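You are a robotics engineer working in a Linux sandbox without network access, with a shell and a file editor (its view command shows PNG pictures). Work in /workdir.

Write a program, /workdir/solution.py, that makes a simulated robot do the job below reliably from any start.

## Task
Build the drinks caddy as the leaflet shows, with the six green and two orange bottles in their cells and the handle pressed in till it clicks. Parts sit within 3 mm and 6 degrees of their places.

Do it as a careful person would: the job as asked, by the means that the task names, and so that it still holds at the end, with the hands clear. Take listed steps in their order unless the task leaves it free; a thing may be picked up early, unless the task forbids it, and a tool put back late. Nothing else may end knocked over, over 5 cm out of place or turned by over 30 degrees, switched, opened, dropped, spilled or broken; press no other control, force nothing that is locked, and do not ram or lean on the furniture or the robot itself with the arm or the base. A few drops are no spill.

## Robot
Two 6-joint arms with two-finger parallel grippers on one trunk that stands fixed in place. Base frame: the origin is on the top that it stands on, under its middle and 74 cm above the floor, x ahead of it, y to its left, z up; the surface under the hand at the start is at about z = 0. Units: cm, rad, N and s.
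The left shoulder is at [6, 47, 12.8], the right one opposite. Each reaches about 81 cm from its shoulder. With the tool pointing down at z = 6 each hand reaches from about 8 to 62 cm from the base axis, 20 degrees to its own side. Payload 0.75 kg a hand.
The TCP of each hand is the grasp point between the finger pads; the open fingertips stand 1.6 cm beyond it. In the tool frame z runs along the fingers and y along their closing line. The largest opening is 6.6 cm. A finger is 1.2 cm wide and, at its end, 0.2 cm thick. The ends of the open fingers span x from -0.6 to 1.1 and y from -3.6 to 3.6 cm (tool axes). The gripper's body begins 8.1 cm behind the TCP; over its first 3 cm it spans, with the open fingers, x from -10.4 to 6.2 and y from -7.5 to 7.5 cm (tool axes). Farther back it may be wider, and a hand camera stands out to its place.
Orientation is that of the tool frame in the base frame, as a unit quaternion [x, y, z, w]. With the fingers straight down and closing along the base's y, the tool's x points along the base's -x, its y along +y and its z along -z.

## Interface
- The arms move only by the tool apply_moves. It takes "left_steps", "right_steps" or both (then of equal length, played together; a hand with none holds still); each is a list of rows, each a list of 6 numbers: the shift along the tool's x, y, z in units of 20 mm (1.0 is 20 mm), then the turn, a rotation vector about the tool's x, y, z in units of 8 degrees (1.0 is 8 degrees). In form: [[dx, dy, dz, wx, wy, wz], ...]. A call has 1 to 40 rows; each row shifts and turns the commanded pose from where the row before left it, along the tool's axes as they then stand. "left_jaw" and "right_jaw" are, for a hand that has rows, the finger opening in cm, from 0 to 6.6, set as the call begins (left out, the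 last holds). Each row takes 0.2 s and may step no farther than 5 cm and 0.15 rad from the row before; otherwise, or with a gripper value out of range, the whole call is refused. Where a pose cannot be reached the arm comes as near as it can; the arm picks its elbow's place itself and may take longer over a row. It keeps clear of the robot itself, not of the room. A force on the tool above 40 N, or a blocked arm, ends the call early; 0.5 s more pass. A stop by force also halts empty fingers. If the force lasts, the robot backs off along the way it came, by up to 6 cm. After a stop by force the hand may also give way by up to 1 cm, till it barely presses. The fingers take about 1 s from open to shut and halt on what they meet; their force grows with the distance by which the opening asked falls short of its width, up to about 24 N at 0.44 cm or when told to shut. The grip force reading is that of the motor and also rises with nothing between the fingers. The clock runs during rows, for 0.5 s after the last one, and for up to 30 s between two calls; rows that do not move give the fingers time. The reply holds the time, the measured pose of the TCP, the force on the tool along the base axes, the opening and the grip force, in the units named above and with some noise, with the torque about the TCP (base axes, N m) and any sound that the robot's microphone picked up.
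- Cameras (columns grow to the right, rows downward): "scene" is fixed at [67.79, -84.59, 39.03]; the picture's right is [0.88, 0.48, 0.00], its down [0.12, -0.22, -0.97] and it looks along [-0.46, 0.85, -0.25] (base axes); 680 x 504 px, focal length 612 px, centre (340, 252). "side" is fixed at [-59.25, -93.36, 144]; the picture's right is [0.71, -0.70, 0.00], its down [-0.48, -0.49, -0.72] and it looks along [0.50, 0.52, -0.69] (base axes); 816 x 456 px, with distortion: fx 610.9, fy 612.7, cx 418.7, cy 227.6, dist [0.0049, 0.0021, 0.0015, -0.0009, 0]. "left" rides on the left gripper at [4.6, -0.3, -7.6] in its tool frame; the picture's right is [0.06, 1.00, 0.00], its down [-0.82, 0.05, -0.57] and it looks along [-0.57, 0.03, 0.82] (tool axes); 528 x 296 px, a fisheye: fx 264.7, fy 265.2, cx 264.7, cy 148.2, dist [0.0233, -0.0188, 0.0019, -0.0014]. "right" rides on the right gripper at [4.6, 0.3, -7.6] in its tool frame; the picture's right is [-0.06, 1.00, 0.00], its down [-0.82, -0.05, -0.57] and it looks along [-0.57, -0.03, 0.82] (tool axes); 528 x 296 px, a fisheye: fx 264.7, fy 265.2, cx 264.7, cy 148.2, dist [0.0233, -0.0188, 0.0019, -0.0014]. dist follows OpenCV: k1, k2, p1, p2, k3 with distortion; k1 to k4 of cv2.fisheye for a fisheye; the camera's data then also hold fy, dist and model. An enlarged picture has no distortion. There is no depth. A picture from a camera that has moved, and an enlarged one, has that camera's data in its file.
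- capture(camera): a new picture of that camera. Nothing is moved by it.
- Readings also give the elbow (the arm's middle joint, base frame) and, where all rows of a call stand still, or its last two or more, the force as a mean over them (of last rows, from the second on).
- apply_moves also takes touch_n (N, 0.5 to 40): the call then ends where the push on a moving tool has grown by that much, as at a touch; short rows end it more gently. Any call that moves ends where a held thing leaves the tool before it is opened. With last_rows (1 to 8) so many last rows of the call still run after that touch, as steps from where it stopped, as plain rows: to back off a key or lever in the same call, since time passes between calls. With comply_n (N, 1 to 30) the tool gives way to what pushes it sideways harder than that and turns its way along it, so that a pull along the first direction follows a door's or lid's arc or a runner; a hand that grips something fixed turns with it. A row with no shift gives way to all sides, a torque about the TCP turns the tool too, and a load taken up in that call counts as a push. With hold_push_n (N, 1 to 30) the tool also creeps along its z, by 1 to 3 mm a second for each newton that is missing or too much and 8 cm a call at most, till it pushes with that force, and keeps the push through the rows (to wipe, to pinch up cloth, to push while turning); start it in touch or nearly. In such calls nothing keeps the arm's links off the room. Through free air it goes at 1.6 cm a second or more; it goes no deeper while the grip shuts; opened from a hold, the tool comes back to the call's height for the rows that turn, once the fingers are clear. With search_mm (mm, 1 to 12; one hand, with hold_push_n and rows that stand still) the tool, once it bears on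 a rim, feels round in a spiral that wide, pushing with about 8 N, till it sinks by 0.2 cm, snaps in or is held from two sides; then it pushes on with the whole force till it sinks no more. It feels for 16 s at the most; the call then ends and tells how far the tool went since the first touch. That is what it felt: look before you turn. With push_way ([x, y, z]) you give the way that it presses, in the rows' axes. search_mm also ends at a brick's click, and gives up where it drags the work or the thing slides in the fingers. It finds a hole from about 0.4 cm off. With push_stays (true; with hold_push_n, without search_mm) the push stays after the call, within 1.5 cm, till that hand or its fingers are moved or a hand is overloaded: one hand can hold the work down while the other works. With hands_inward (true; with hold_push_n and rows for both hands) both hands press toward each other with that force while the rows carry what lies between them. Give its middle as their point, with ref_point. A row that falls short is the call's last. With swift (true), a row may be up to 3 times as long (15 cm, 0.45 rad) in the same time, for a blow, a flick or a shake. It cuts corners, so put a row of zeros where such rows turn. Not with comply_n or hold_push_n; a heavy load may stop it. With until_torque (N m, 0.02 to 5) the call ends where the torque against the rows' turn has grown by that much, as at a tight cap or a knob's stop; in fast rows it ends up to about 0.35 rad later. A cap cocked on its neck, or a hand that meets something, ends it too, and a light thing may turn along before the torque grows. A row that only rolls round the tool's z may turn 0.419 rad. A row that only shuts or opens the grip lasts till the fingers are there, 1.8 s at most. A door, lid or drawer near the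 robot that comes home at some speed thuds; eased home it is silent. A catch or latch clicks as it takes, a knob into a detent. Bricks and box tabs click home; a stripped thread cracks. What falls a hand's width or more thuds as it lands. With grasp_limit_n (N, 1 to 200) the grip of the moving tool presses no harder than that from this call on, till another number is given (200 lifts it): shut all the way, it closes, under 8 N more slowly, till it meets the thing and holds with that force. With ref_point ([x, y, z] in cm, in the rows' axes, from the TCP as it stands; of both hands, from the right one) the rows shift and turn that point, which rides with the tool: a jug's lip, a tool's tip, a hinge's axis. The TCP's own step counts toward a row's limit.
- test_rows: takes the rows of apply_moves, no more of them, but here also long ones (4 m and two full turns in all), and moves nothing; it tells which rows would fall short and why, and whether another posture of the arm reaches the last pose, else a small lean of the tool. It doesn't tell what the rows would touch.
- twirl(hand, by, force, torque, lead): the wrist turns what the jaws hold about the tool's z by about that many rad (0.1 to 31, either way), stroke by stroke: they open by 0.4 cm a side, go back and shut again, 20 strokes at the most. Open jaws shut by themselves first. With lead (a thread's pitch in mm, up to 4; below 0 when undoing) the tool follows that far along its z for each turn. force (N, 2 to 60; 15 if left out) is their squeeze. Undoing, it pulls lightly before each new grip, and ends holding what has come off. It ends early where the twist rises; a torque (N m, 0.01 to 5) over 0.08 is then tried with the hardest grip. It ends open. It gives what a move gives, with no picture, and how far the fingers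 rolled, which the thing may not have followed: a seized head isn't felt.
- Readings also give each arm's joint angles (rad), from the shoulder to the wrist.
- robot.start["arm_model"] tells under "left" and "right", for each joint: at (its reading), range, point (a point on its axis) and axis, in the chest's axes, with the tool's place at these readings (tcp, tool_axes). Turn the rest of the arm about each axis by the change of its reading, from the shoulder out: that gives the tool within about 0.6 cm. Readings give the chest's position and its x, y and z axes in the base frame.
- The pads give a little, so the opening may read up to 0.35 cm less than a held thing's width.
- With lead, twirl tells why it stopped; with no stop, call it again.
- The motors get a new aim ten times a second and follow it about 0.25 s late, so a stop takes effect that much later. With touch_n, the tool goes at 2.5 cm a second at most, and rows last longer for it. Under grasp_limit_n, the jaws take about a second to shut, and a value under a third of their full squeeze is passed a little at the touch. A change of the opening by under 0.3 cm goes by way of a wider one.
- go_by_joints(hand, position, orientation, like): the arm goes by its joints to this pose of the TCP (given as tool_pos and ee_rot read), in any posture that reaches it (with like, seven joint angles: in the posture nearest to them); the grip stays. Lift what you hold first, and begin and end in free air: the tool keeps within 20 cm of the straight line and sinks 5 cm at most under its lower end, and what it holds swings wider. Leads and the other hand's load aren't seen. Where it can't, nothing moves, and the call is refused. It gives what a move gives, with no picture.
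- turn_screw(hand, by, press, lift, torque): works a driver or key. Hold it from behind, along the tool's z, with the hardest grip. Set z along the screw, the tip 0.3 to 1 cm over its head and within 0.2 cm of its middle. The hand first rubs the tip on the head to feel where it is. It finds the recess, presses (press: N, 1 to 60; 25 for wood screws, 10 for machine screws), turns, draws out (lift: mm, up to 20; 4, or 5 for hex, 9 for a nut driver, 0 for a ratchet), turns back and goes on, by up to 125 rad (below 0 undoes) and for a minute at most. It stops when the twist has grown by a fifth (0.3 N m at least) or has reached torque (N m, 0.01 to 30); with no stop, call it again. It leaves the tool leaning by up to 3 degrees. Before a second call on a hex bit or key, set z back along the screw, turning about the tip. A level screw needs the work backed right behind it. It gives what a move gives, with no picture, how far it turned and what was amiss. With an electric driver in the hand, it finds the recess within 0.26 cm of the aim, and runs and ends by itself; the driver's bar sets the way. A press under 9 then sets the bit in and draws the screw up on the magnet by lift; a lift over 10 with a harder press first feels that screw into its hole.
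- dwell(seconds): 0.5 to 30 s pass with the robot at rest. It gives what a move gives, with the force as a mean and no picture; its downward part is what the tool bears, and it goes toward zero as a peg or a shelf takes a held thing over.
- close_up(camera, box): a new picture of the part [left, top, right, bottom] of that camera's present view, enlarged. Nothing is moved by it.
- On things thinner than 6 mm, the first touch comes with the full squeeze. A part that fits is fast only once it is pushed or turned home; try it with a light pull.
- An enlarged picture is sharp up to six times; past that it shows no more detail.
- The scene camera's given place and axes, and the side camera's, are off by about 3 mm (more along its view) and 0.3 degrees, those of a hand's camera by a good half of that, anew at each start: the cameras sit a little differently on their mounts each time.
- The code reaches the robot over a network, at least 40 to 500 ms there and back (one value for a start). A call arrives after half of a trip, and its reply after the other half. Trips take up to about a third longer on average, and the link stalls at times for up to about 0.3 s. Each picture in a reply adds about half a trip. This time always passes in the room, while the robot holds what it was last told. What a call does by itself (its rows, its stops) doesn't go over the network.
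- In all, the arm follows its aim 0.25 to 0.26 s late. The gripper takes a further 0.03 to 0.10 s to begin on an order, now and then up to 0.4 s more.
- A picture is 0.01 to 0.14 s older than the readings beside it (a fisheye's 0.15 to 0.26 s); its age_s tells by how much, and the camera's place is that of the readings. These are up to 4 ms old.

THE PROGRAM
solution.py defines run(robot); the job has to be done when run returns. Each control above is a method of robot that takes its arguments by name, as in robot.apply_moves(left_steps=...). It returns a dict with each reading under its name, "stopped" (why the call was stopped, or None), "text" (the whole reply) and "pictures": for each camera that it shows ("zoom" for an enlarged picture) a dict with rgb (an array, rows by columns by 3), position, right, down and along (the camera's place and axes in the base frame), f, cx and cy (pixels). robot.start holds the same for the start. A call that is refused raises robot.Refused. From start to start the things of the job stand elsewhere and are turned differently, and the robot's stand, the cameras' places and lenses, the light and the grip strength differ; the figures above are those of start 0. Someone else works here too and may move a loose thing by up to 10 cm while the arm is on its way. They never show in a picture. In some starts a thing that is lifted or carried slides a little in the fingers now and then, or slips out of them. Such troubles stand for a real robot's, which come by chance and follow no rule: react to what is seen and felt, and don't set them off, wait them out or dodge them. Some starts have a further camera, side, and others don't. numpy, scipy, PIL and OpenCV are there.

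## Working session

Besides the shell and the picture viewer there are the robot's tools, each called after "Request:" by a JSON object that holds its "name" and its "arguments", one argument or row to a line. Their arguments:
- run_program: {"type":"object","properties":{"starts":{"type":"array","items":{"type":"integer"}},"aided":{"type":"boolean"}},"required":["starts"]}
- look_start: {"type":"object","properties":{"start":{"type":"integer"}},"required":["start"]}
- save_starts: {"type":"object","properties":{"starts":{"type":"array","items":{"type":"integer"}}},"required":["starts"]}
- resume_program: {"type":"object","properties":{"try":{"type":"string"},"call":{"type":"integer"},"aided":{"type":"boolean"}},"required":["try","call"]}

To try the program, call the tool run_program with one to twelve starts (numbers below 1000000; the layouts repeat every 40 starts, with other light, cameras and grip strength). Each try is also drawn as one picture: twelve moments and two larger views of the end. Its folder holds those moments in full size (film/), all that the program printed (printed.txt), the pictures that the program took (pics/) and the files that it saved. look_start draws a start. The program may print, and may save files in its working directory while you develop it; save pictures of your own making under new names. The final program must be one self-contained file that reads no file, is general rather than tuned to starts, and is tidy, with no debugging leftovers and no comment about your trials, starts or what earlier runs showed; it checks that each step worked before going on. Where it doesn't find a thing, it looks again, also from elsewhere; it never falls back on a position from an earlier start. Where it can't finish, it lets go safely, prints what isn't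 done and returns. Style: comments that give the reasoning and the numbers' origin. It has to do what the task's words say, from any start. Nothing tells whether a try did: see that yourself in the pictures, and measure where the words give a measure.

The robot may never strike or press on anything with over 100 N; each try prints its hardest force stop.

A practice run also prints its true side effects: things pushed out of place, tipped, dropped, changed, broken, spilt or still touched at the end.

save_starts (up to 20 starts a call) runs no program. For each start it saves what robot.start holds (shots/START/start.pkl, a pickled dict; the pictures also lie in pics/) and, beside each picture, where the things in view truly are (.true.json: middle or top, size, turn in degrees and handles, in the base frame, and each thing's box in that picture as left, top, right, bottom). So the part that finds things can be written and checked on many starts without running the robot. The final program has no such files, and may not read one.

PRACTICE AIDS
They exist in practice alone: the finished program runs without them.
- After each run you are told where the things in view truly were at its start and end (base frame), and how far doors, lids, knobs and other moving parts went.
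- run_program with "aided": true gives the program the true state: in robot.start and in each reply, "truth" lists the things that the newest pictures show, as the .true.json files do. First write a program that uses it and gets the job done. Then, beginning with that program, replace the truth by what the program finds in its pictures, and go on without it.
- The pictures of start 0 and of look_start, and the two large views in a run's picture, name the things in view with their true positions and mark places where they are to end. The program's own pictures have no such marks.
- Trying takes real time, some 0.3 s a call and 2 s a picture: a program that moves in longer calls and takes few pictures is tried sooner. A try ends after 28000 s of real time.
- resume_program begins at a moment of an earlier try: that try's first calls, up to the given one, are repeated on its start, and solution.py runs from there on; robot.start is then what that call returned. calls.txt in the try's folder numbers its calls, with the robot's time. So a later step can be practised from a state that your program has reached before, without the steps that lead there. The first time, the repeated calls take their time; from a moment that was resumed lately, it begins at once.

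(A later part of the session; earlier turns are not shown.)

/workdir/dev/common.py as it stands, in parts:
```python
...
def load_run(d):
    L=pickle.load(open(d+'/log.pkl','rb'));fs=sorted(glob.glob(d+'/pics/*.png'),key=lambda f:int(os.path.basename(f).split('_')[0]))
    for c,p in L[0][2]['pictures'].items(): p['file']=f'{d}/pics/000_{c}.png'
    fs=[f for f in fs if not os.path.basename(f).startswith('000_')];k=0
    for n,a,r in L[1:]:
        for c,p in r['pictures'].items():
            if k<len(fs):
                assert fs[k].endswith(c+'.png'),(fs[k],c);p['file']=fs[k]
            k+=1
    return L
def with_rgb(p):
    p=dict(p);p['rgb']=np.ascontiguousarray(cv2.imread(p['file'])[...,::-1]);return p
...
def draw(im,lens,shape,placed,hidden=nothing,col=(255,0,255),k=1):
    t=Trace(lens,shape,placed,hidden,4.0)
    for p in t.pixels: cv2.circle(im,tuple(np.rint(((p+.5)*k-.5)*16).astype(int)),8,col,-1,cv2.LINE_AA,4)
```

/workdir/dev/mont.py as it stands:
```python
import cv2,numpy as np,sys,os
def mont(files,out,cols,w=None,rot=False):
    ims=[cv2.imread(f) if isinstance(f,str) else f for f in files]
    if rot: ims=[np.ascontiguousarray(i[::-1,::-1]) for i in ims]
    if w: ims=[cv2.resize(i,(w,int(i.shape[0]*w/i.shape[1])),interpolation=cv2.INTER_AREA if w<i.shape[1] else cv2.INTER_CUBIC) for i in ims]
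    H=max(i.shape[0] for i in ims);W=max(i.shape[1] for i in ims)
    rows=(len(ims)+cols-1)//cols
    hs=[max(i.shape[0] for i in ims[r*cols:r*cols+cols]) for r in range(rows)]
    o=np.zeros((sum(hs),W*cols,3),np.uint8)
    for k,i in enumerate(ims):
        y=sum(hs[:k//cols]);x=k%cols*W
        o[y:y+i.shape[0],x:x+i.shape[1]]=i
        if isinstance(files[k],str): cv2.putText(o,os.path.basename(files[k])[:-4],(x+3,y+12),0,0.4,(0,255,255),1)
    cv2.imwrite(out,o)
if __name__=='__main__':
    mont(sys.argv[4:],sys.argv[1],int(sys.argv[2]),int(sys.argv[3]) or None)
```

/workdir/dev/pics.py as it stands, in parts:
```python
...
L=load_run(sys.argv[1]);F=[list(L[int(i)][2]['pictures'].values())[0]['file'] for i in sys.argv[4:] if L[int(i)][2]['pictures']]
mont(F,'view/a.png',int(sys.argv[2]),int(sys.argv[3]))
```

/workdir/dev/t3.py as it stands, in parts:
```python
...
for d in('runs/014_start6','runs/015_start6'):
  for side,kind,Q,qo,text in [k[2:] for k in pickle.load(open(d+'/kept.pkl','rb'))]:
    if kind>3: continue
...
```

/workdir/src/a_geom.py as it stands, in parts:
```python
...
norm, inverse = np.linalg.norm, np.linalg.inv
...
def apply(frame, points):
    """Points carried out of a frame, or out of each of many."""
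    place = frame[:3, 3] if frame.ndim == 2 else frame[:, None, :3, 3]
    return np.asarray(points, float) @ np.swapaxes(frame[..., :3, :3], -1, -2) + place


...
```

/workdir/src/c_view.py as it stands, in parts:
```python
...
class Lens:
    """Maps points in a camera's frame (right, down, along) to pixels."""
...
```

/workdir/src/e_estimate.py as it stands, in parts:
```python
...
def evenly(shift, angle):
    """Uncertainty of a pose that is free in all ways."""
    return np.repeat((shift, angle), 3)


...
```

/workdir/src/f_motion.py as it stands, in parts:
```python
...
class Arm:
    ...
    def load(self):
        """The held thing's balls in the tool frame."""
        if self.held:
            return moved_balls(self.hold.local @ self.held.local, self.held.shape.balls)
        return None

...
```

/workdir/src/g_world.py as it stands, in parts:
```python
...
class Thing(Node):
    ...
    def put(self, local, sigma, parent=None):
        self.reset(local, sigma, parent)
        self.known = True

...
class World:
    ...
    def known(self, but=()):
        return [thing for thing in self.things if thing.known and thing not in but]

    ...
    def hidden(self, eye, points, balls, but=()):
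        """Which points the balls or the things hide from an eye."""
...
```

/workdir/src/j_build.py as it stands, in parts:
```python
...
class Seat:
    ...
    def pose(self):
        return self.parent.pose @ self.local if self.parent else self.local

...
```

```bash
cd /workdir && cat > dev/ov.py <<'E'
"""ov.py RUN cols width call...: draws the estimate recorded at each call on the pictures taken just before"""
from common import *
L=load_run(sys.argv[1]);Kp=pickle.load(open(sys.argv[1]+'/kept.pkl','rb'))
class R: start=dict(L[0][2],pictures={k:with_rgb(v) for k,v in L[0][2]['pictures'].items()})
w=World(R);ims=[]
for c in map(int,sys.argv[4:]):
    st=[k for k in Kp if k[1]=='state' and k[0]>=c][0];c=st[0]
    for t,(n,kn,P) in zip(w.things,st[3]):
        t.put(P,evenly(0,0))
        if not kn: t.put(pose((0,0,-999)),evenly(0,0))
    i=c
    while L[i-1][2]['pictures']: i-=1
    for i in range(i,c+1):
        p=with_rgb(list(L[i][2]['pictures'].values())[0]);im=p['rgb'][...,::-1].copy();C=st[4][L[i][1]['camera']]
        for t in w.known([w.leaflet]): draw(im,Lens(p),t.shape,inverse(C)@t.pose,lambda P:w.hidden(C[:3,3],apply(t.pose,P),st[5],[t]))
        ms=[k for k in Kp if k[0]==c and k[1]=='match' and k[2]==L[i][1]['camera']]
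        cv2.putText(im,'%d '%i+' '.join('%s%.2f/%d'%(k[3][0],k[4],k[5]) for k in ms[::2]),(4,24),0,im.shape[1]/800,(0,255,255),2);ims.append(im)
mont(ims,'view/a.png',int(sys.argv[2]),int(sys.argv[3]))
E
grep -e 'MOVE green' -e 'MOVE ora' -e miss runs/013_start1/notes.txt | sed -n '17,56p' | cut -c1-120
```

```text
[181] MOVE green bottle right 2.01 [ 21.75 -39.69] [23.98 13.11] [ 0.   0.  14.6] [ 0.64  0.   -0.77]
[193]   miss [ 0.07 -0.3   9.84 -0.41 -0.55  0.05] hold [ 0.01  0.   -0.1   0.17 -0.49 -0.14]
[198]   miss [-0.13  0.06  7.99  0.04  0.13  0.11] hold [ 0.04  0.01 -0.12  0.44 -0.82 -0.36]
[206]   miss [ 0.03 -0.32  4.18 -0.36 -0.84  0.28] hold [ 0.08  0.03 -0.21  0.56 -1.81 -0.46]
[215]   miss [ 0.07 -0.03  0.15  0.23  1.16 -0.06] hold [ 0.07  0.02 -0.25  0.32  1.02 -0.24]
[217] MOVE green bottle right 1.03 [ 36.65 -31.3 ] [30.62  6.99] [ 0.   0.  14.6] [ 0.5   0.   -0.87]
[232]   miss [-0.02  0.15  9.89  0.56 -0.86  0.24] hold [ 0.02  0.   -0.21 -0.11 -0.23  0.07]
[237]   miss [ 0.11 -0.05  8.07  0.16 -0.07  0.31] hold [ 0.05 -0.02 -0.25 -0.28 -0.29  0.16]
[245]   miss [ 0.11  0.09  4.43  0.08 -0.14  0.02] hold [ 0.05 -0.01 -0.24 -0.38 -0.28  0.22]
[254]   miss [ 0.53 -0.12  0.11 -0.45 -0.68 -0.6 ] hold [ 0.03  0.06  0.35  0.27  0.07 -0.15]
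[256] MOVE green bottle right 1.09 [  4.4  -18.65] [24.24  6.6 ] [ 0.   0.  14.6] [ 0.5   0.   -0.87]
[267]   miss [-0.27 -0.07  9.67  0.29  0.12  0.35] hold [ 0.24  0.   -0.06 -0.21 -0.36  0.12]
[272]   miss [ 0.06 -0.01  8.07 -0.24  0.31  0.07] hold [ 0.24  0.   -0.06 -0.03 -0.14  0.02]
[281]   miss [-0.38 -0.06  3.27 -0.14  1.27 -0.62] hold [ 0.35  0.08 -0.17  0.84 -0.14 -0.48]
[290]   miss [0.09 0.2  0.19 0.11 0.61 0.3 ] hold [ 0.36  0.09 -0.17  0.86  1.72 -0.47]
[292] MOVE green bottle right 0.48 [ 52.51 -23.21] [30.94  0.37] [ 0.   0.  14.6] [ 0.34  0.   -0.94]
[306]   miss [ 0.08  0.24  9.77 -0.36  0.16 -0.25] hold [ 0.06  0.05  0.1   0.09  0.34 -0.03]
[312]   miss [ 0.1  -0.01  8.07  0.17 -0.61 -0.14] hold [ 0.1   0.04  0.06  0.07 -0.19 -0.03]
[321]   miss [-0.03  0.03  4.34 -0.4  -0.73  0.26] hold [ 0.08  0.08  0.09  0.23 -0.77 -0.08]
[330]   miss [ 0.5  -0.09  0.1  -0.32 -0.87  0.25] hold [ 0.08  0.09  0.1   0.47 -0.15 -0.17]
[332] MOVE green bottle right 0.17 [  7.77 -31.87] [24.56  0.13] [ 0.   0.  14.6] [ 0.17  0.   -0.98]
[345]   miss [-0.17  0.16  9.59 -0.24  0.27 -0.05] hold [ 0.08  0.06  0.13  0.01  0.38 -0.  ]
[351]   miss [ 0.    0.01  7.96 -0.22 -0.25  0.11] hold [ 0.11  0.09  0.11  0.27  0.25 -0.05]
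[360]   miss [-0.14  0.14  4.11  0.65  0.5   0.15] hold [ 0.03  0.07  0.18 -0.24  0.58  0.04]
[369]   miss [ 0.84  0.17  0.06  1.11 -2.68 -0.04] hold [-0.    0.06  0.28 -1.26 -1.19  0.23]
[371] MOVE green bottle left 2.22 [ 16.59 -16.71] [30.59 13.11] [ 0.   0.  14.6] [ 0.5   0.   -0.87]
[383]   miss [-0.63 -0.24  9.05 -0.6   0.4  -0.11] hold [ 0.23 -0.02  0.16  0.62  0.03 -0.36]
[389]   miss [-0.04  0.14  7.96  0.34 -0.01 -0.2 ] hold [ 0.75 -0.01  0.71 -0.3   1.32  0.18]
[398]   miss [-0.06  0.08  3.88  0.41  0.39 -0.05] hold [ 0.7  -0.03  0.79 -0.41  1.76  0.24]
[408]   miss [ 0.19  0.04 -0.01  0.24  0.33 -0.17] hold [ 0.73 -0.    0.77 -0.66  3.54  0.39]
[410] MOVE orange bottle right 0.19 [ 42.47 -22.86] [31.25 -6.03] [ 0.   0.  14.6] [ 0.17  0.   -0.98]
[425]   miss [ 0.43  0.13  9.29 -0.08 -0.74  0.03] hold [-0.36  0.06 -0.35  0.16 -2.25 -0.03]
[431]   miss [-0.51  0.16  8.27  0.72  1.61 -0.03] hold [-0.24  0.05 -0.55 -0.38 -0.8   0.05]
[440]   miss [-0.16 -0.3   3.65 -1.06  0.63 -0.17] hold [-0.21  0.   -0.32  0.61 -0.67 -0.11]
[449]   miss [ 0.42  0.16  0.01  0.5   0.04 -0.31] hold [-0.23 -0.03 -0.37  0.12  0.65 -0.02]
[451] MOVE orange bottle right 0.08 [ 28.08 -17.27] [24.95 -6.14] [ 0.   0.  14.6] [ 0.  0. -1.]
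[466]   miss [-0.17  0.15  9.74  0.11  0.76 -0.12] hold [-0.04  0.05 -0.05  0.08  0.83 -0.  ]
[472]   miss [ 0.04 -0.07  7.91  0.1  -0.24  0.17] hold [-0.    0.01 -0.09 -0.07  0.7  -0.  ]
[481]   miss [-0.03 -0.    3.72 -0.1   0.86  0.07] hold [-0.08  0.04 -0.02  0.09  1.25 -0.  ]
[491]   miss [ 0.82  0.41  0.03  1.64 -1.66 -0.12] hold [-0.14  0.06  0.03 -1.05  1.01  0.01]
```

```bash
cd /workdir && wc -l src/* && cat src/a_geom.py src/b_shapes.py src/c_view.py
```

```text
   91 src/a_geom.py
  238 src/b_shapes.py
  238 src/c_view.py
   82 src/d_arm.py
  115 src/e_estimate.py
  158 src/f_motion.py
  165 src/g_world.py
  128 src/h_search.py
  154 src/i_plan.py
  300 src/j_build.py
 1669 total
import contextlib
import itertools

import cv2
import numpy as np
from scipy.optimize import linear_sum_assignment
from scipy.spatial.distance import cdist
from scipy.spatial.transform import Rotation

# --------------------------------------------------------------------------
# Geometry. Lengths are in cm, angles in rad; a pose is a 4 x 4 matrix.
# --------------------------------------------------------------------------

DEG = np.pi / 180
X, Y, Z = np.eye(3)
norm, inverse = np.linalg.norm, np.linalg.inv


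def turn(vector):
    """Rotation matrix of a rotation vector, or of each of many."""
    return Rotation.from_rotvec(vector).as_matrix()


def turn_about(axis, angles):
    return turn(np.multiply.outer(angles, axis))


def turn_vector(matrix):
    return Rotation.from_matrix(matrix).as_rotvec()


def pose(place=(0, 0, 0), axes=(X, Y, Z)):
    out = np.zeros(np.broadcast_shapes(np.shape(place)[:-1], np.shape(axes)[:-2]) + (4, 4))
    out[..., :3, :3], out[..., :3, 3], out[..., 3, 3] = axes, place, 1
    return out


def flat_pose(x, y, yaw, z=0.0):
    return pose((x, y, z), turn_about(Z, yaw))


def yaw_of(frame):
    return np.arctan2(frame[1, 0], frame[0, 0])


def apply(frame, points):
    """Points carried out of a frame, or out of each of many."""
    place = frame[:3, 3] if frame.ndim == 2 else frame[:, None, :3, 3]
    return np.asarray(points, float) @ np.swapaxes(frame[..., :3, :3], -1, -2) + place


def moved_balls(frame, balls):
    return np.c_[apply(frame, balls[:, :3]), balls[:, 3]]


def shifted(frame, shift):
    """The pose moved along the base axes."""
    return pose(frame[..., :3, 3] + shift, frame[..., :3, :3])


def twist_pose(twist):
    """Pose of a twist: three shifts, then a rotation vector."""
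    return pose(twist[:3], turn(twist[3:6]))


def twist_of(frame):
    return np.r_[frame[:3, 3], turn_vector(frame[:3, :3])]


def adjoint(frame):
    """Carries a small twist from the frame's own axes to its parent's."""
    out = np.zeros((6, 6))
    out[:3, :3] = out[3:, 3:] = frame[:3, :3]
    out[:3, 3:] = np.cross(frame[:3, 3], frame[:3, :3].T).T
    return out


def blend(first, second, share):
    """The pose a share of the way from the first to the second."""
    swing = turn_vector(first[:3, :3].T @ second[:3, :3])
    return pose(first[:3, 3] + share * (second[:3, 3] - first[:3, 3]),
                first[:3, :3] @ turn(share * swing))


def unit(vectors):
    vectors = np.asarray(vectors, float)
    return vectors / np.maximum(norm(vectors, axis=-1, keepdims=True), 1e-9)


def wrap(angle, period=2 * np.pi):
    return (angle + period / 2) % period - period / 2


# --------------------------------------------------------------------------
# The shapes of the things, measured in enlarged pictures. Each has its origin
# in the middle of its foot, x along its length and z up.
# --------------------------------------------------------------------------

BOARD = 0.8                     # caddy walls and floor, base plates of the holders
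FLOOR = 1.1                     # top of the caddy's floor, which stands on small feet
RIM = 6.6                       # top of the caddy's walls
SOCKET_TOP = 7.0
PLATE_HEIGHT = 7.0              # a divider
PLATE_THICKNESS = 0.6
LONG_HALF, SHORT_HALF = 12.45, 6.05
PITCH = 6.4                     # from cell to cell
RACK_PLACES = (9.0, -9.0, -3.0, 3.0)    # y in the rack: the long divider, the short ones
BOTTLE_HEIGHT, BOTTLE_RADIUS, CAP_RADIUS = 15.2, 2.7, 1.5
HANDLE_HEIGHT = 20.7
BAR_LEVEL = 19.45               # middle of the handle's bar over its feet
LEG_X = 13.85                   # middle of a handle leg and of a socket
SOCKET_FLOOR = 3.0
EDGE_STEP = 0.2                 # spacing of the points on a modelled edge


def box(x, y, z, colour, bevel=0.06, drawn=True):
    """A box from three ranges; one that is not drawn only hides and blocks."""
    limits = np.sort(np.array([x, y, z], float), axis=1)
    return limits[:, 0], limits[:, 1], colour, bevel, drawn


class Outline:
    """Points on the edges of a shape as one eye sees them."""

    def __init__(self, points, along, outward, contour, edge, colour):
        self.points, self.along, self.outward = points, along, outward
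        self.contour, self.edge, self.colour = contour, edge, colour

    def __getitem__(self, keep):
        return Outline(*(field[keep] for field in vars(self).values()))

    def __len__(self):
        return len(self.points)

    def __add__(self, other):
        return Outline(*map(np.concatenate, zip(vars(self).values(), vars(other).values())))


class Edges:
    """Rounded edges, each between two faces."""

    def __init__(self, edges):
        """edges: (points, normal of one face, normal of the other, bevel, colour)."""
        self.points = np.vstack([e[0] for e in edges])
        self.face_a, self.face_b = (
            np.vstack([np.broadcast_to(unit(e[k]), e[0].shape) for e in edges]) for k in (1, 2))
        counts = [len(e[0]) for e in edges]
        self.bevel = np.repeat([e[3] for e in edges], counts)[:, None]
        self.colour = np.repeat([e[4] for e in edges], counts)
        self.edge = np.repeat(np.arange(len(edges)), counts)
        self.along = unit(np.cross(self.face_a, self.face_b))

    def outline(self, eye):
        to_eye = unit(eye - self.points)
        facing = np.sort([(to_eye * self.face_a).sum(1), (to_eye * self.face_b).sum(1)], axis=0)
        corner = self.face_a + self.face_b
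        outward = unit(np.cross(self.along, to_eye))
        outward *= np.where((outward * corner).sum(1) < 0, -1, 1)[:, None]
        contour = facing[0] < 0
        # A rounded edge shows where the ray grazes it, or else in its middle.
        bulge = np.where(contour[:, None], outward, unit(corner))
        points = self.points + self.bevel * (bulge - corner)
        # Beside a face seen nearly edge on, a crease merges with the contour.
        keep = (facing[1] > 0) & (contour | (facing[0] > 0.12))
        return Outline(points, self.along, outward, contour, self.edge, self.colour)[keep]


def line_points(first, last):
    first, last = np.asarray(first, float), np.asarray(last, float)
    count = max(1, int(norm(last - first) / EDGE_STEP))
    return first + (np.arange(count)[:, None] + 0.5) / count * (last - first)


def filling_balls(low, high, spacing=2.0):
    """A grid of balls (x, y, z, radius) that fills a box out to its corners."""
    radius = (high - low).min() / 2
    lines = [np.linspace(a + radius, b - radius, 1 + int((b - a - 2 * radius) / spacing + 0.7))
             for a, b in zip(low, high)]
    return np.array(list(itertools.product(*lines, [radius])))


class BoxShape:
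    """A thing made of boxes."""

    period = np.pi                      # the turn about z after which it looks the same

    def __init__(self, boxes):
        self.low = np.array([b[0] for b in boxes])
        self.high = np.array([b[1] for b in boxes])
        self.colour = boxes[0][2]
        self.middle = (self.low.min(0) + self.high.max(0)) / 2
        self.half = self.high.max(0) - self.middle
        self.balls = np.vstack([filling_balls(low, high) for low, high in zip(self.low, self.high)])
        edges = []
        for (low, high, colour, bevel, drawn), axis, sign_a, sign_b in itertools.product(
                boxes, range(3), (-1, 1), (-1, 1)):
            along, face_a, face_b = np.roll(np.eye(3), -axis, axis=0) * [[1], [sign_a], [sign_b]]
            half = (high - low) / 2
            middle = low + half * (1 + face_a + face_b)
            points = line_points(middle - along * half, middle + along * half)
            # Where another box joins on, there is no edge.
            joined = np.minimum(self.distance(points + 0.04 * face_a - 0.02 * face_b),
                                self.distance(points + 0.04 * face_b - 0.02 * face_a)) < 0
            if drawn and not joined.all():
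                edges.append((points[~joined], face_a, face_b, bevel, colour))
        self.edges = Edges(edges) if edges else None

    def outline(self, eye):
        outline = self.edges.outline(eye)
        return outline[~self.hides(eye, outline.points, shrink=0.07, spare=0.5)]

    def distance(self, points):
        """Signed distance from the surface."""
        points = points[..., None, :]
        beyond = np.maximum(self.low - points, points - self.high)
        return (norm(np.maximum(beyond, 0), axis=-1) + np.minimum(beyond.max(-1), 0)).min(-1)

    def hides(self, eye, points, shrink=0.0, spare=0.1):
        """Which points lie behind the shape, by more than the spare length."""
        ray = (points - eye)[:, None, :] + 1e-9
        near, far = (self.low + shrink - eye) / ray, (self.high - shrink - eye) / ray
        enter, leave = np.minimum(near, far).max(2), np.maximum(near, far).min(2)
        return ((enter < leave) & (leave > 0) & (enter < 1 - spare / norm(ray, axis=2))).any(1)


class BottleShape:
    """A bottle; its glass hardly shows, so label, drink and cap are outlined."""

    DRUMS = np.array([(BOTTLE_RADIUS, 0.0, 10.6), (2.35, 10.6, 11.7), (1.9, 11.7, 12.6),
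                      (CAP_RADIUS, 12.6, BOTTLE_HEIGHT)])          # radius, foot, top
    SIDES = (((2.71, 1.4), (2.71, 8.8)), ((2.4, 10.5), (1.85, 11.7)),
             ((CAP_RADIUS, 13.8), (CAP_RADIUS, 15.1)))             # (radius, z) to (radius, z)
    period = 15 * DEG                   # any turn would do; grips are tried in these steps
    middle = np.array([0, 0, BOTTLE_HEIGHT / 2])
    half = np.array([BOTTLE_RADIUS, BOTTLE_RADIUS, BOTTLE_HEIGHT / 2])
    balls = np.array([(0, 0, z, BOTTLE_RADIUS) for z in (2.7, 4.5, 6.3, 8.1)] + [(0, 0, 10.5, 2.2), (0, 0, 14.0, 1.5)]
                     + [(1.8 * np.cos(a), 1.8 * np.sin(a), 0.9, 0.9) for a in np.arange(8) * np.pi / 4])

    def __init__(self, colour):
        self.colour = colour
        edges = []
        for radius, level, face, bevel in ((CAP_RADIUS, BOTTLE_HEIGHT, Z, 0.12), (2.5, 0.2, -Z, 0.3)):
            angles = np.linspace(0, 2 * np.pi, 4 * int(1.6 * radius / EDGE_STEP), endpoint=False)
            for arc in np.split(angles, 4):
                radial = np.c_[np.cos(arc), np.sin(arc), 0 * arc]
                edges.append((radius * radial + level * Z, radial, face, bevel, colour))
        self.edges = Edges(edges)

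    def outline(self, eye):
        outline = self.edges.outline(eye)
        for number, (((r0, z0), (r1, z1)), sign) in enumerate(itertools.product(self.SIDES, (-1, 1))):
            # The ray grazes a cone along one of its straight lines.
            slope = (r1 - r0) / (z1 - z0)
            cosine = (r0 + slope * (eye[2] - z0)) / max(norm(eye[:2]), 1e-6)
            if abs(cosine) < 0.9:
                angle = np.arctan2(eye[1], eye[0]) + sign * np.arccos(cosine)
                radial = np.array([np.cos(angle), np.sin(angle), 0])
                points = line_points(r0 * radial + z0 * Z, r1 * radial + z1 * Z)
                count = len(points)
                outline += Outline(points, np.tile(unit(slope * radial + Z), (count, 1)),
                                   np.tile(unit(radial - slope * Z), (count, 1)), np.ones(count, bool),
                                   np.full(count, 8 + number), np.full(count, self.colour))
        return outline[~self.hides(eye, outline.points, shrink=0.3, spare=0.8)]

    def distance(self, points):
        radius, foot, top = self.DRUMS.T
        across = norm(points[..., :2], axis=-1)[..., None] - radius
        along = np.maximum(foot - points[..., 2:], points[..., 2:] - top)
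        return (np.hypot(np.maximum(across, 0), np.maximum(along, 0))
                + np.minimum(np.maximum(across, along), 0)).min(-1)

    def hides(self, eye, points, shrink=0.0, spare=0.1):
        radius, foot, top = self.DRUMS.T
< truncated lines 308-319 >
..._shape():
    """An open box, 25 x 12.2 inside, with pairs of ribs for the dividers and a socket at each end."""
    boxes = [box((-13.3, 13.3), (-6.9, 6.9), (FLOOR - BOARD, FLOOR), "brown")]
    wall = (FLOOR, RIM)
    for s in (-1, 1):
        boxes += [box((-13.3, 13.3), (6.1 * s, 6.9 * s), wall, "brown"),
                  box((12.5 * s, 13.3 * s), (-6.1, 6.1), wall, "brown"),
                  box((13.3 * s, 14.68 * s), (-1.33, 1.33), (2.6, SOCKET_TOP), "black", 0.03)]
        for rib in (np.array([0.35, 0.75]), np.array([-0.35, -0.75])):
            boxes.append(box((12.1 * s, 12.5 * s), rib, wall, "brown", drawn=False))
            boxes += [box(x + rib, (5.7 * s, 6.1 * s), wall, "brown", drawn=False) for x in (-PITCH, 0, PITCH)]
    return BoxShape(boxes)


def divider_shape(half, slots, slots_up):
    """A plate with slots 0.73 wide through half its height."""
    thick = (-PLATE_THICKNESS / 2, PLATE_THICKNESS / 2)
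    lower, upper = (0, PLATE_HEIGHT / 2), (PLATE_HEIGHT / 2, PLATE_HEIGHT)
    cuts = np.r_[-half, np.add.outer(slots, (-0.365, 0.365)).ravel(), half].reshape(-1, 2)
    return BoxShape([box((-half, half), thick, lower if slots_up else upper, "wood")]
                    + [box(x, thick, upper if slots_up else lower, "wood") for x in cuts])


def rack_shape():
    pegs = [box((x - 0.7, x + 0.7), (y + 0.38 * s, y + 0.98 * s), (BOARD, 2.6), "wood", drawn=False)
            for x, y, s in itertools.product((-4.2, 4.2), RACK_PLACES, (-1, 1))]
    return BoxShape([box((-7, 7), (-11, 11), (0, BOARD), "wood")] + pegs)


def handle_shape():
    legs = [box((s * (LEG_X - 0.5), s * (LEG_X + 0.5)), (-1, 1), (0, HANDLE_HEIGHT), "black") for s in (-1, 1)]
    bar = box((0.5 - LEG_X, LEG_X - 0.5), (-0.9, 0.9), (BAR_LEVEL - 0.9, BAR_LEVEL + 0.9), "wood", 0.4)
    return BoxShape(legs + [bar])


def stand_shape():
    cheeks = [box((x - 1.5, x + 1.5), (1.08 * s, 1.88 * s), (BOARD, 4.0), "wood", drawn=False)
              for x, s in itertools.product((-LEG_X, LEG_X), (-1, 1))]
    return BoxShape([box((-16.5, 16.5), (-3.5, 3.5), (0, BOARD), "wood")] + cheeks)


def leaflet_shape():
    """A sheet 42 wide on a wedge 19.3 deep and 26.5 high that rises along x, as a flight of steps."""
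    return BoxShape([box((19.3 * (share - 0.5), 9.65), (-21, 21), (26.5 * share, 26.5 * (share + 1 / 12)),
                         "white", drawn=False) for share in np.arange(12) / 12])


# --------------------------------------------------------------------------
# Pictures, and fitting a shape's outline to the edges in one
# --------------------------------------------------------------------------

class Lens:
    """Maps points in a camera's frame (right, down, along) to pixels."""

    def __init__(self, picture):
        self.height, self.width = picture["rgb"].shape[:2]
        self.focus = np.array([picture["f"], picture.get("fy", picture["f"])])
        # The given centre counts from a pixel's corner, arrays from its middle.
        self.centre = np.array([picture["cx"], picture["cy"]]) - 0.5
        self.model = picture.get("model")
        self.dist = picture.get("dist")

    def project(self, points):
        depth = np.maximum(points[..., 2:], 1e-3)
        flat = points[..., :2] / depth
        if self.model == "fisheye":
            radius = np.maximum(norm(flat, axis=-1, keepdims=True), 1e-9)
            angle = np.arctan(radius)
            flat = flat * angle / radius * np.polyval(np.r_[self.dist[::-1], 1], angle ** 2)
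        elif self.dist is not None:
            k1, k2, p1, p2, k3 = self.dist
            flat = np.clip(flat, -2, 2)
            square = (flat ** 2).sum(-1, keepdims=True)
            skew = np.array([p2, p1])
            flat = flat * (np.polyval([k3, k2, k1, 1], square) + 2 * (flat @ skew)[..., None]) + square * skew
        return flat * self.focus + self.centre

    def shows(self, pixels, border=3):
        return ((pixels >= border) & (pixels < np.array([self.width, self.height]) - 1 - border)).all(-1)

    def box_round(self, pixels, margin):
        """A box to enlarge, within the six times that are sharp; None if it would gain little."""
        size = np.array([self.width, self.height])
        span = np.clip(np.ptp(pixels, axis=0) + 2 * margin, self.width / 6, size)
        span = np.minimum(np.maximum(span, 0.6 * span.max()), size)
        corner = np.clip((pixels.min(0) + pixels.max(0) - span) / 2, 0, size - span)
        return [int(value) for value in np.r_[corner, corner + span]] if span[0] < 0.7 * self.width else None


def sample(image, pixels):
    """Values of an image at an M x N x 2 array of pixel positions."""
    return cv2.remap(image, np.ascontiguousarray(pixels, np.float32), None, cv2.INTER_LINEAR,
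                     borderMode=cv2.BORDER_REPLICATE)


def ramp(values, zero, one):
    return np.clip((values - zero) / (one - zero), 0, 1)


def tints(rgb):
    """Log ratios red/green and green/blue, which shade and exposure leave alone."""
    logs = np.log(rgb + 6.0)
    return logs[..., :2] - logs[..., 1:]


class Picture:
    """A picture with maps of how well each pixel suits each colour."""

    def __init__(self, picture, table_tint):
        self.lens = Lens(picture)
        # Blur mixes amounts of light, which go about with the square of a pixel's value;
        # only in those terms does an edge stay where it is.
        self.light = cv2.GaussianBlur(np.asarray(picture["rgb"], np.float32) ** 2, (0, 0), 0.7)
        self.rgb = np.sqrt(self.light)
        grey = self.rgb.mean(2)
        self.bright = np.percentile(grey[::4, ::4], 92)
        # Tints count from the table's, which takes out the camera's colour cast.
        red, yellow = np.moveaxis(tints(self.rgb) - np.float32(table_tint), 2, 0)
        light = grey / self.bright
        # In these terms pale wood lies along rust = 0.03 and the caddy along rust = 0.18; orange
        # is as warm as the caddy's shaded parts, but lighter.
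        warm, rust = red + yellow, red - 0.52 * yellow
        plain = ramp(np.abs(red), 0.2, 0.1)
        self.colours = {
            "green": ramp(-red, 0.12, 0.35),
            "orange": ramp(red, 0.2, 0.35) * ramp(warm * light, 0.18, 0.36),
            "brown": ramp(rust, 0.05, 0.12) * ramp(warm, 0.08, 0.2) * ramp(warm * light, 0.55, 0.35),
            "wood": ramp(np.abs(rust - 0.03), 0.12, 0.06) * ramp(warm, 0.06, 0.16) * ramp(warm, 0.8, 0.6),
            "black": plain * ramp(light, 0.5, 0.32),
            "white": plain * ramp(light, 0.35, 0.5) * ramp(-warm, 0.05, 0.11),
            "table": plain * ramp(light, 0.35, 0.5) * ramp(np.abs(warm), 0.11, 0.05),
        }

    def edges_across(self, pixels, normals, outline, reach, stride):
        """Looks for edges along each normal, up to reach steps of stride pixels either way.

        Gives, for each point and step, how clear an edge there is (0 to 1) and its offset in pixels.
        """
        steps = np.arange(-reach - 2, reach + 3) * stride
        line = pixels[:, None] + steps[:, None] * normals[:, None]
        aside = normals[:, None, ::-1] * [1, -1] * max(stride, 1.2)
        light = self.light if stride <= 1 else cv2.GaussianBlur(self.light, (0, 0), 0.5 * stride)
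        left, middle, right = (sample(light, line + k * aside) for k in (-1, 0, 1))
        profile = (left + middle + right) / 3
        slope = norm(profile[:, 2:] - profile[:, :-2], axis=2)
        before, here, after = slope[:, :-2], slope[:, 1:-1], slope[:, 2:]
        peak = (here >= before) & (here > after)
        offsets = steps[2:-2] + stride * peak * (before - after) / np.minimum(2 * (before + after) - 4 * here, -1e-6)
        # Clear means a step of a tenth in brightness, running the way the model's edge runs.
        level = np.sqrt(norm(profile[:, 2:-2], axis=2)) + 1
        contrast = (here / (2 * level * (level + 0.23 * self.bright))) ** 2
        crossing = norm(left - right, axis=2)[:, 2:-2] / (here + 1e-6)
        clear = peak * contrast / (contrast + 0.045 ** 2) * ramp(crossing, 0.9, 0.4)
        for colour in set(outline.colour):
            mine = outline.colour == colour
            suits = sample(self.colours[colour], line[mine])
            inside = np.maximum(suits[:, :-4], suits[:, 1:-3])
            outside = np.maximum(suits[:, 4:], suits[:, 3:-1])
            clear[mine] *= 0.1 + 0.9 * np.where(outline.contour[mine, None], inside, np.minimum(inside, outside))
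        return clear, offsets


class Trace:
    """A shape's visible outline at one pose in a picture, and how it moves with that pose."""

    def __init__(self, lens, shape, placed, hidden, spacing=4.0):
        outline = shape.outline(inverse(placed)[:3, 3])
        outline = outline[lens.shows(lens.project(apply(placed, outline.points)))]
        pixels = lens.project(apply(placed, outline.points))
        motion = np.stack([lens.project(apply(placed, outline.points + 0.01 * axis)) - pixels
                           for axis in (X, Y, Z)], axis=2) / 0.01
        along = np.einsum("npk,nk->np", motion, outline.along)
        # Thin the points out to an even spacing in the picture.
        marks = np.cumsum(norm(along, axis=1)) * EDGE_STEP // spacing
        keep = np.flatnonzero(np.diff(marks, prepend=0) > 0)
        keep = keep[~hidden(outline.points[keep])]
        self.outline, self.pixels, motion = outline[keep], pixels[keep], motion[keep]
        normals = unit(along[keep, ::-1] * [1, -1])
        gain = np.einsum("np,npk->nk", normals, motion)
        sign = np.where((gain * self.outline.outward).sum(1) < 0, -1, 1)[:, None]
        self.normals, gain = normals * sign, gain * sign
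        self.scale = norm(gain, axis=1)                         # pixels per cm
        self.jacobian = np.c_[gain, np.cross(self.outline.points, gain)]

    def weights(self, found):
        """Inverse variances; the points of one edge share a bias, so they count as about two."""
        count = np.bincount(self.outline.edge, found)[self.outline.edge]
        bias = np.hypot(0.3, self.scale * np.where(self.outline.contour, 0.015, 0.03))
        return found / (0.4 ** 2 + count * bias ** 2 / 2)


class Match:
    """The pose that a picture gives a shape, with the information it holds on it."""

    def __init__(self, placed, information, pull, support, count):
        self.placed, self.information, self.pull = placed, information, pull
        self.support, self.count = support, count


def nearest_edges(clear, offsets, expected, width):
    """For each point, the clearest edge near its expected offset: weight and offset."""
    weight = clear * np.exp(-0.5 * ((offsets - expected[:, None]) / width[:, None]) ** 2)
    best = weight.argmax(1)[:, None]
    return np.take_along_axis(weight, best, 1)[:, 0], np.take_along_axis(offsets, best, 1)[:, 0]


def settle(trace, clear, offsets, twist, prior, prior_twist, widths):
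    """Least squares on the nearest edges, with a tolerance that narrows from pass to pass."""
    for width in widths:
        found, target = nearest_edges(clear, offsets, trace.jacobian @ twist, np.hypot(width, 0.03 * trace.scale))
        weighted = trace.jacobian.T * trace.weights(found)
        information = weighted @ trace.jacobian
        twist = np.linalg.solve(information + prior, weighted @ target + prior @ prior_twist)
    return twist, found, information, weighted @ target


def likely_twists(picture, trace, spread, rng, draws=1500):
    """Searches the whole spread of a pose for the places where most of the outline lies on edges.

    Each draw pins the least certain point to one of the edges near it, which
    narrows down the other points, and goes on so till all are pinned.
    """
    jacobian, prior = trace.jacobian, np.linalg.inv(spread)
    sigma = np.sqrt(np.einsum("nk,kl,nl->n", jacobian, spread, jacobian))
    span = 3 * np.percentile(sigma, 90) + 3
    stride = max(1.0, span / 50)
    reach = int(span / stride)
    clear, offsets = picture.edges_across(trace.pixels, trace.normals, trace.outline, reach, stride)
    soft = np.pad(cv2.GaussianBlur(clear, (7, 1), 1.2), ((0, 0), (1, 1)))
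    best = [np.zeros(6)]
    for _ in range(6):
        twists, left = np.zeros((draws // 6, 6)), spread.copy()
        for _ in range(9):
            variance = np.einsum("nk,kl,nl->n", jacobian, left, jacobian)
            point = np.argmax(variance * rng.random(len(variance)) ** 2 * clear.max(1))
            total = variance[point] + (0.7 * stride) ** 2
            gap = offsets[point] - (twists @ jacobian[point])[:, None]
            odds = np.cumsum((clear[point] ** 2 + 0.002) * np.exp(-0.5 * gap ** 2 / total) + 1e-30, axis=1)
            chosen = (odds < rng.random((len(odds), 1)) * odds[:, -1:]).sum(1)
            gain = left @ jacobian[point] / total
            twists += gap[np.arange(len(gap)), chosen][:, None] * gain
            left -= np.outer(gain, gain) * total
        columns = np.clip(np.rint(twists @ jacobian.T / stride).astype(int) + reach + 1, 0, 2 * reach + 2)
        best += list(twists[np.argsort(-soft[np.arange(len(soft)), columns].sum(1))[:2]])
    results = [settle(trace, clear, offsets, twist, prior, np.zeros(6), stride * np.array([2.5, 1.8, 1.2]))[:2]
               for twist in best]
    results.sort(key=lambda r: 0.5 * r[0] @ prior @ r[0] - r[1].sum())
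    distinct = []
    for twist, _ in results:
        if all(np.abs(jacobian @ (twist - other)).max() > 3 * stride for other in distinct):
            distinct.append(twist)
    return distinct[:3], stride


def match_outline(picture, shape, expected, spread, hidden):
    """Fits a shape near its expected pose in the camera's frame; None if too little of it is in view.

    spread is the covariance of that pose in the shape's own axes, and hidden
    tells which points of the shape lie behind other things.
    """
    trace = Trace(picture.lens, shape, expected, hidden)
    if len(trace.pixels) < 12:
        return None
    prior = np.linalg.inv(spread)
    starts, stride = likely_twists(picture, trace, spread, np.random.default_rng(0))
    best, best_score = None, -np.inf
    for twist in starts:
        placed = expected
        for widths in ((3.0 * stride, 2.0 * stride, 1.5), (1.8, 1.2, 1.0)):
            placed = placed @ twist_pose(twist)
            trace = Trace(picture.lens, shape, placed, hidden)
            if len(trace.pixels) < 12:
                break
            clear, offsets = picture.edges_across(trace.pixels, trace.normals, trace.outline, int(2.5 * widths[0]), 1.0)
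            back = twist_of(inverse(placed) @ expected)
            twist, found, information, pull = settle(trace, clear, offsets, np.zeros(6), prior, back, widths)
        else:
            score = (found - 0.2).sum() - 0.5 * (twist - back) @ prior @ (twist - back)
            if score > best_score:
                best_score = score
                best = Match(placed @ twist_pose(twist), information, pull - information @ twist,
                             found.mean(), len(found))
    return best
```

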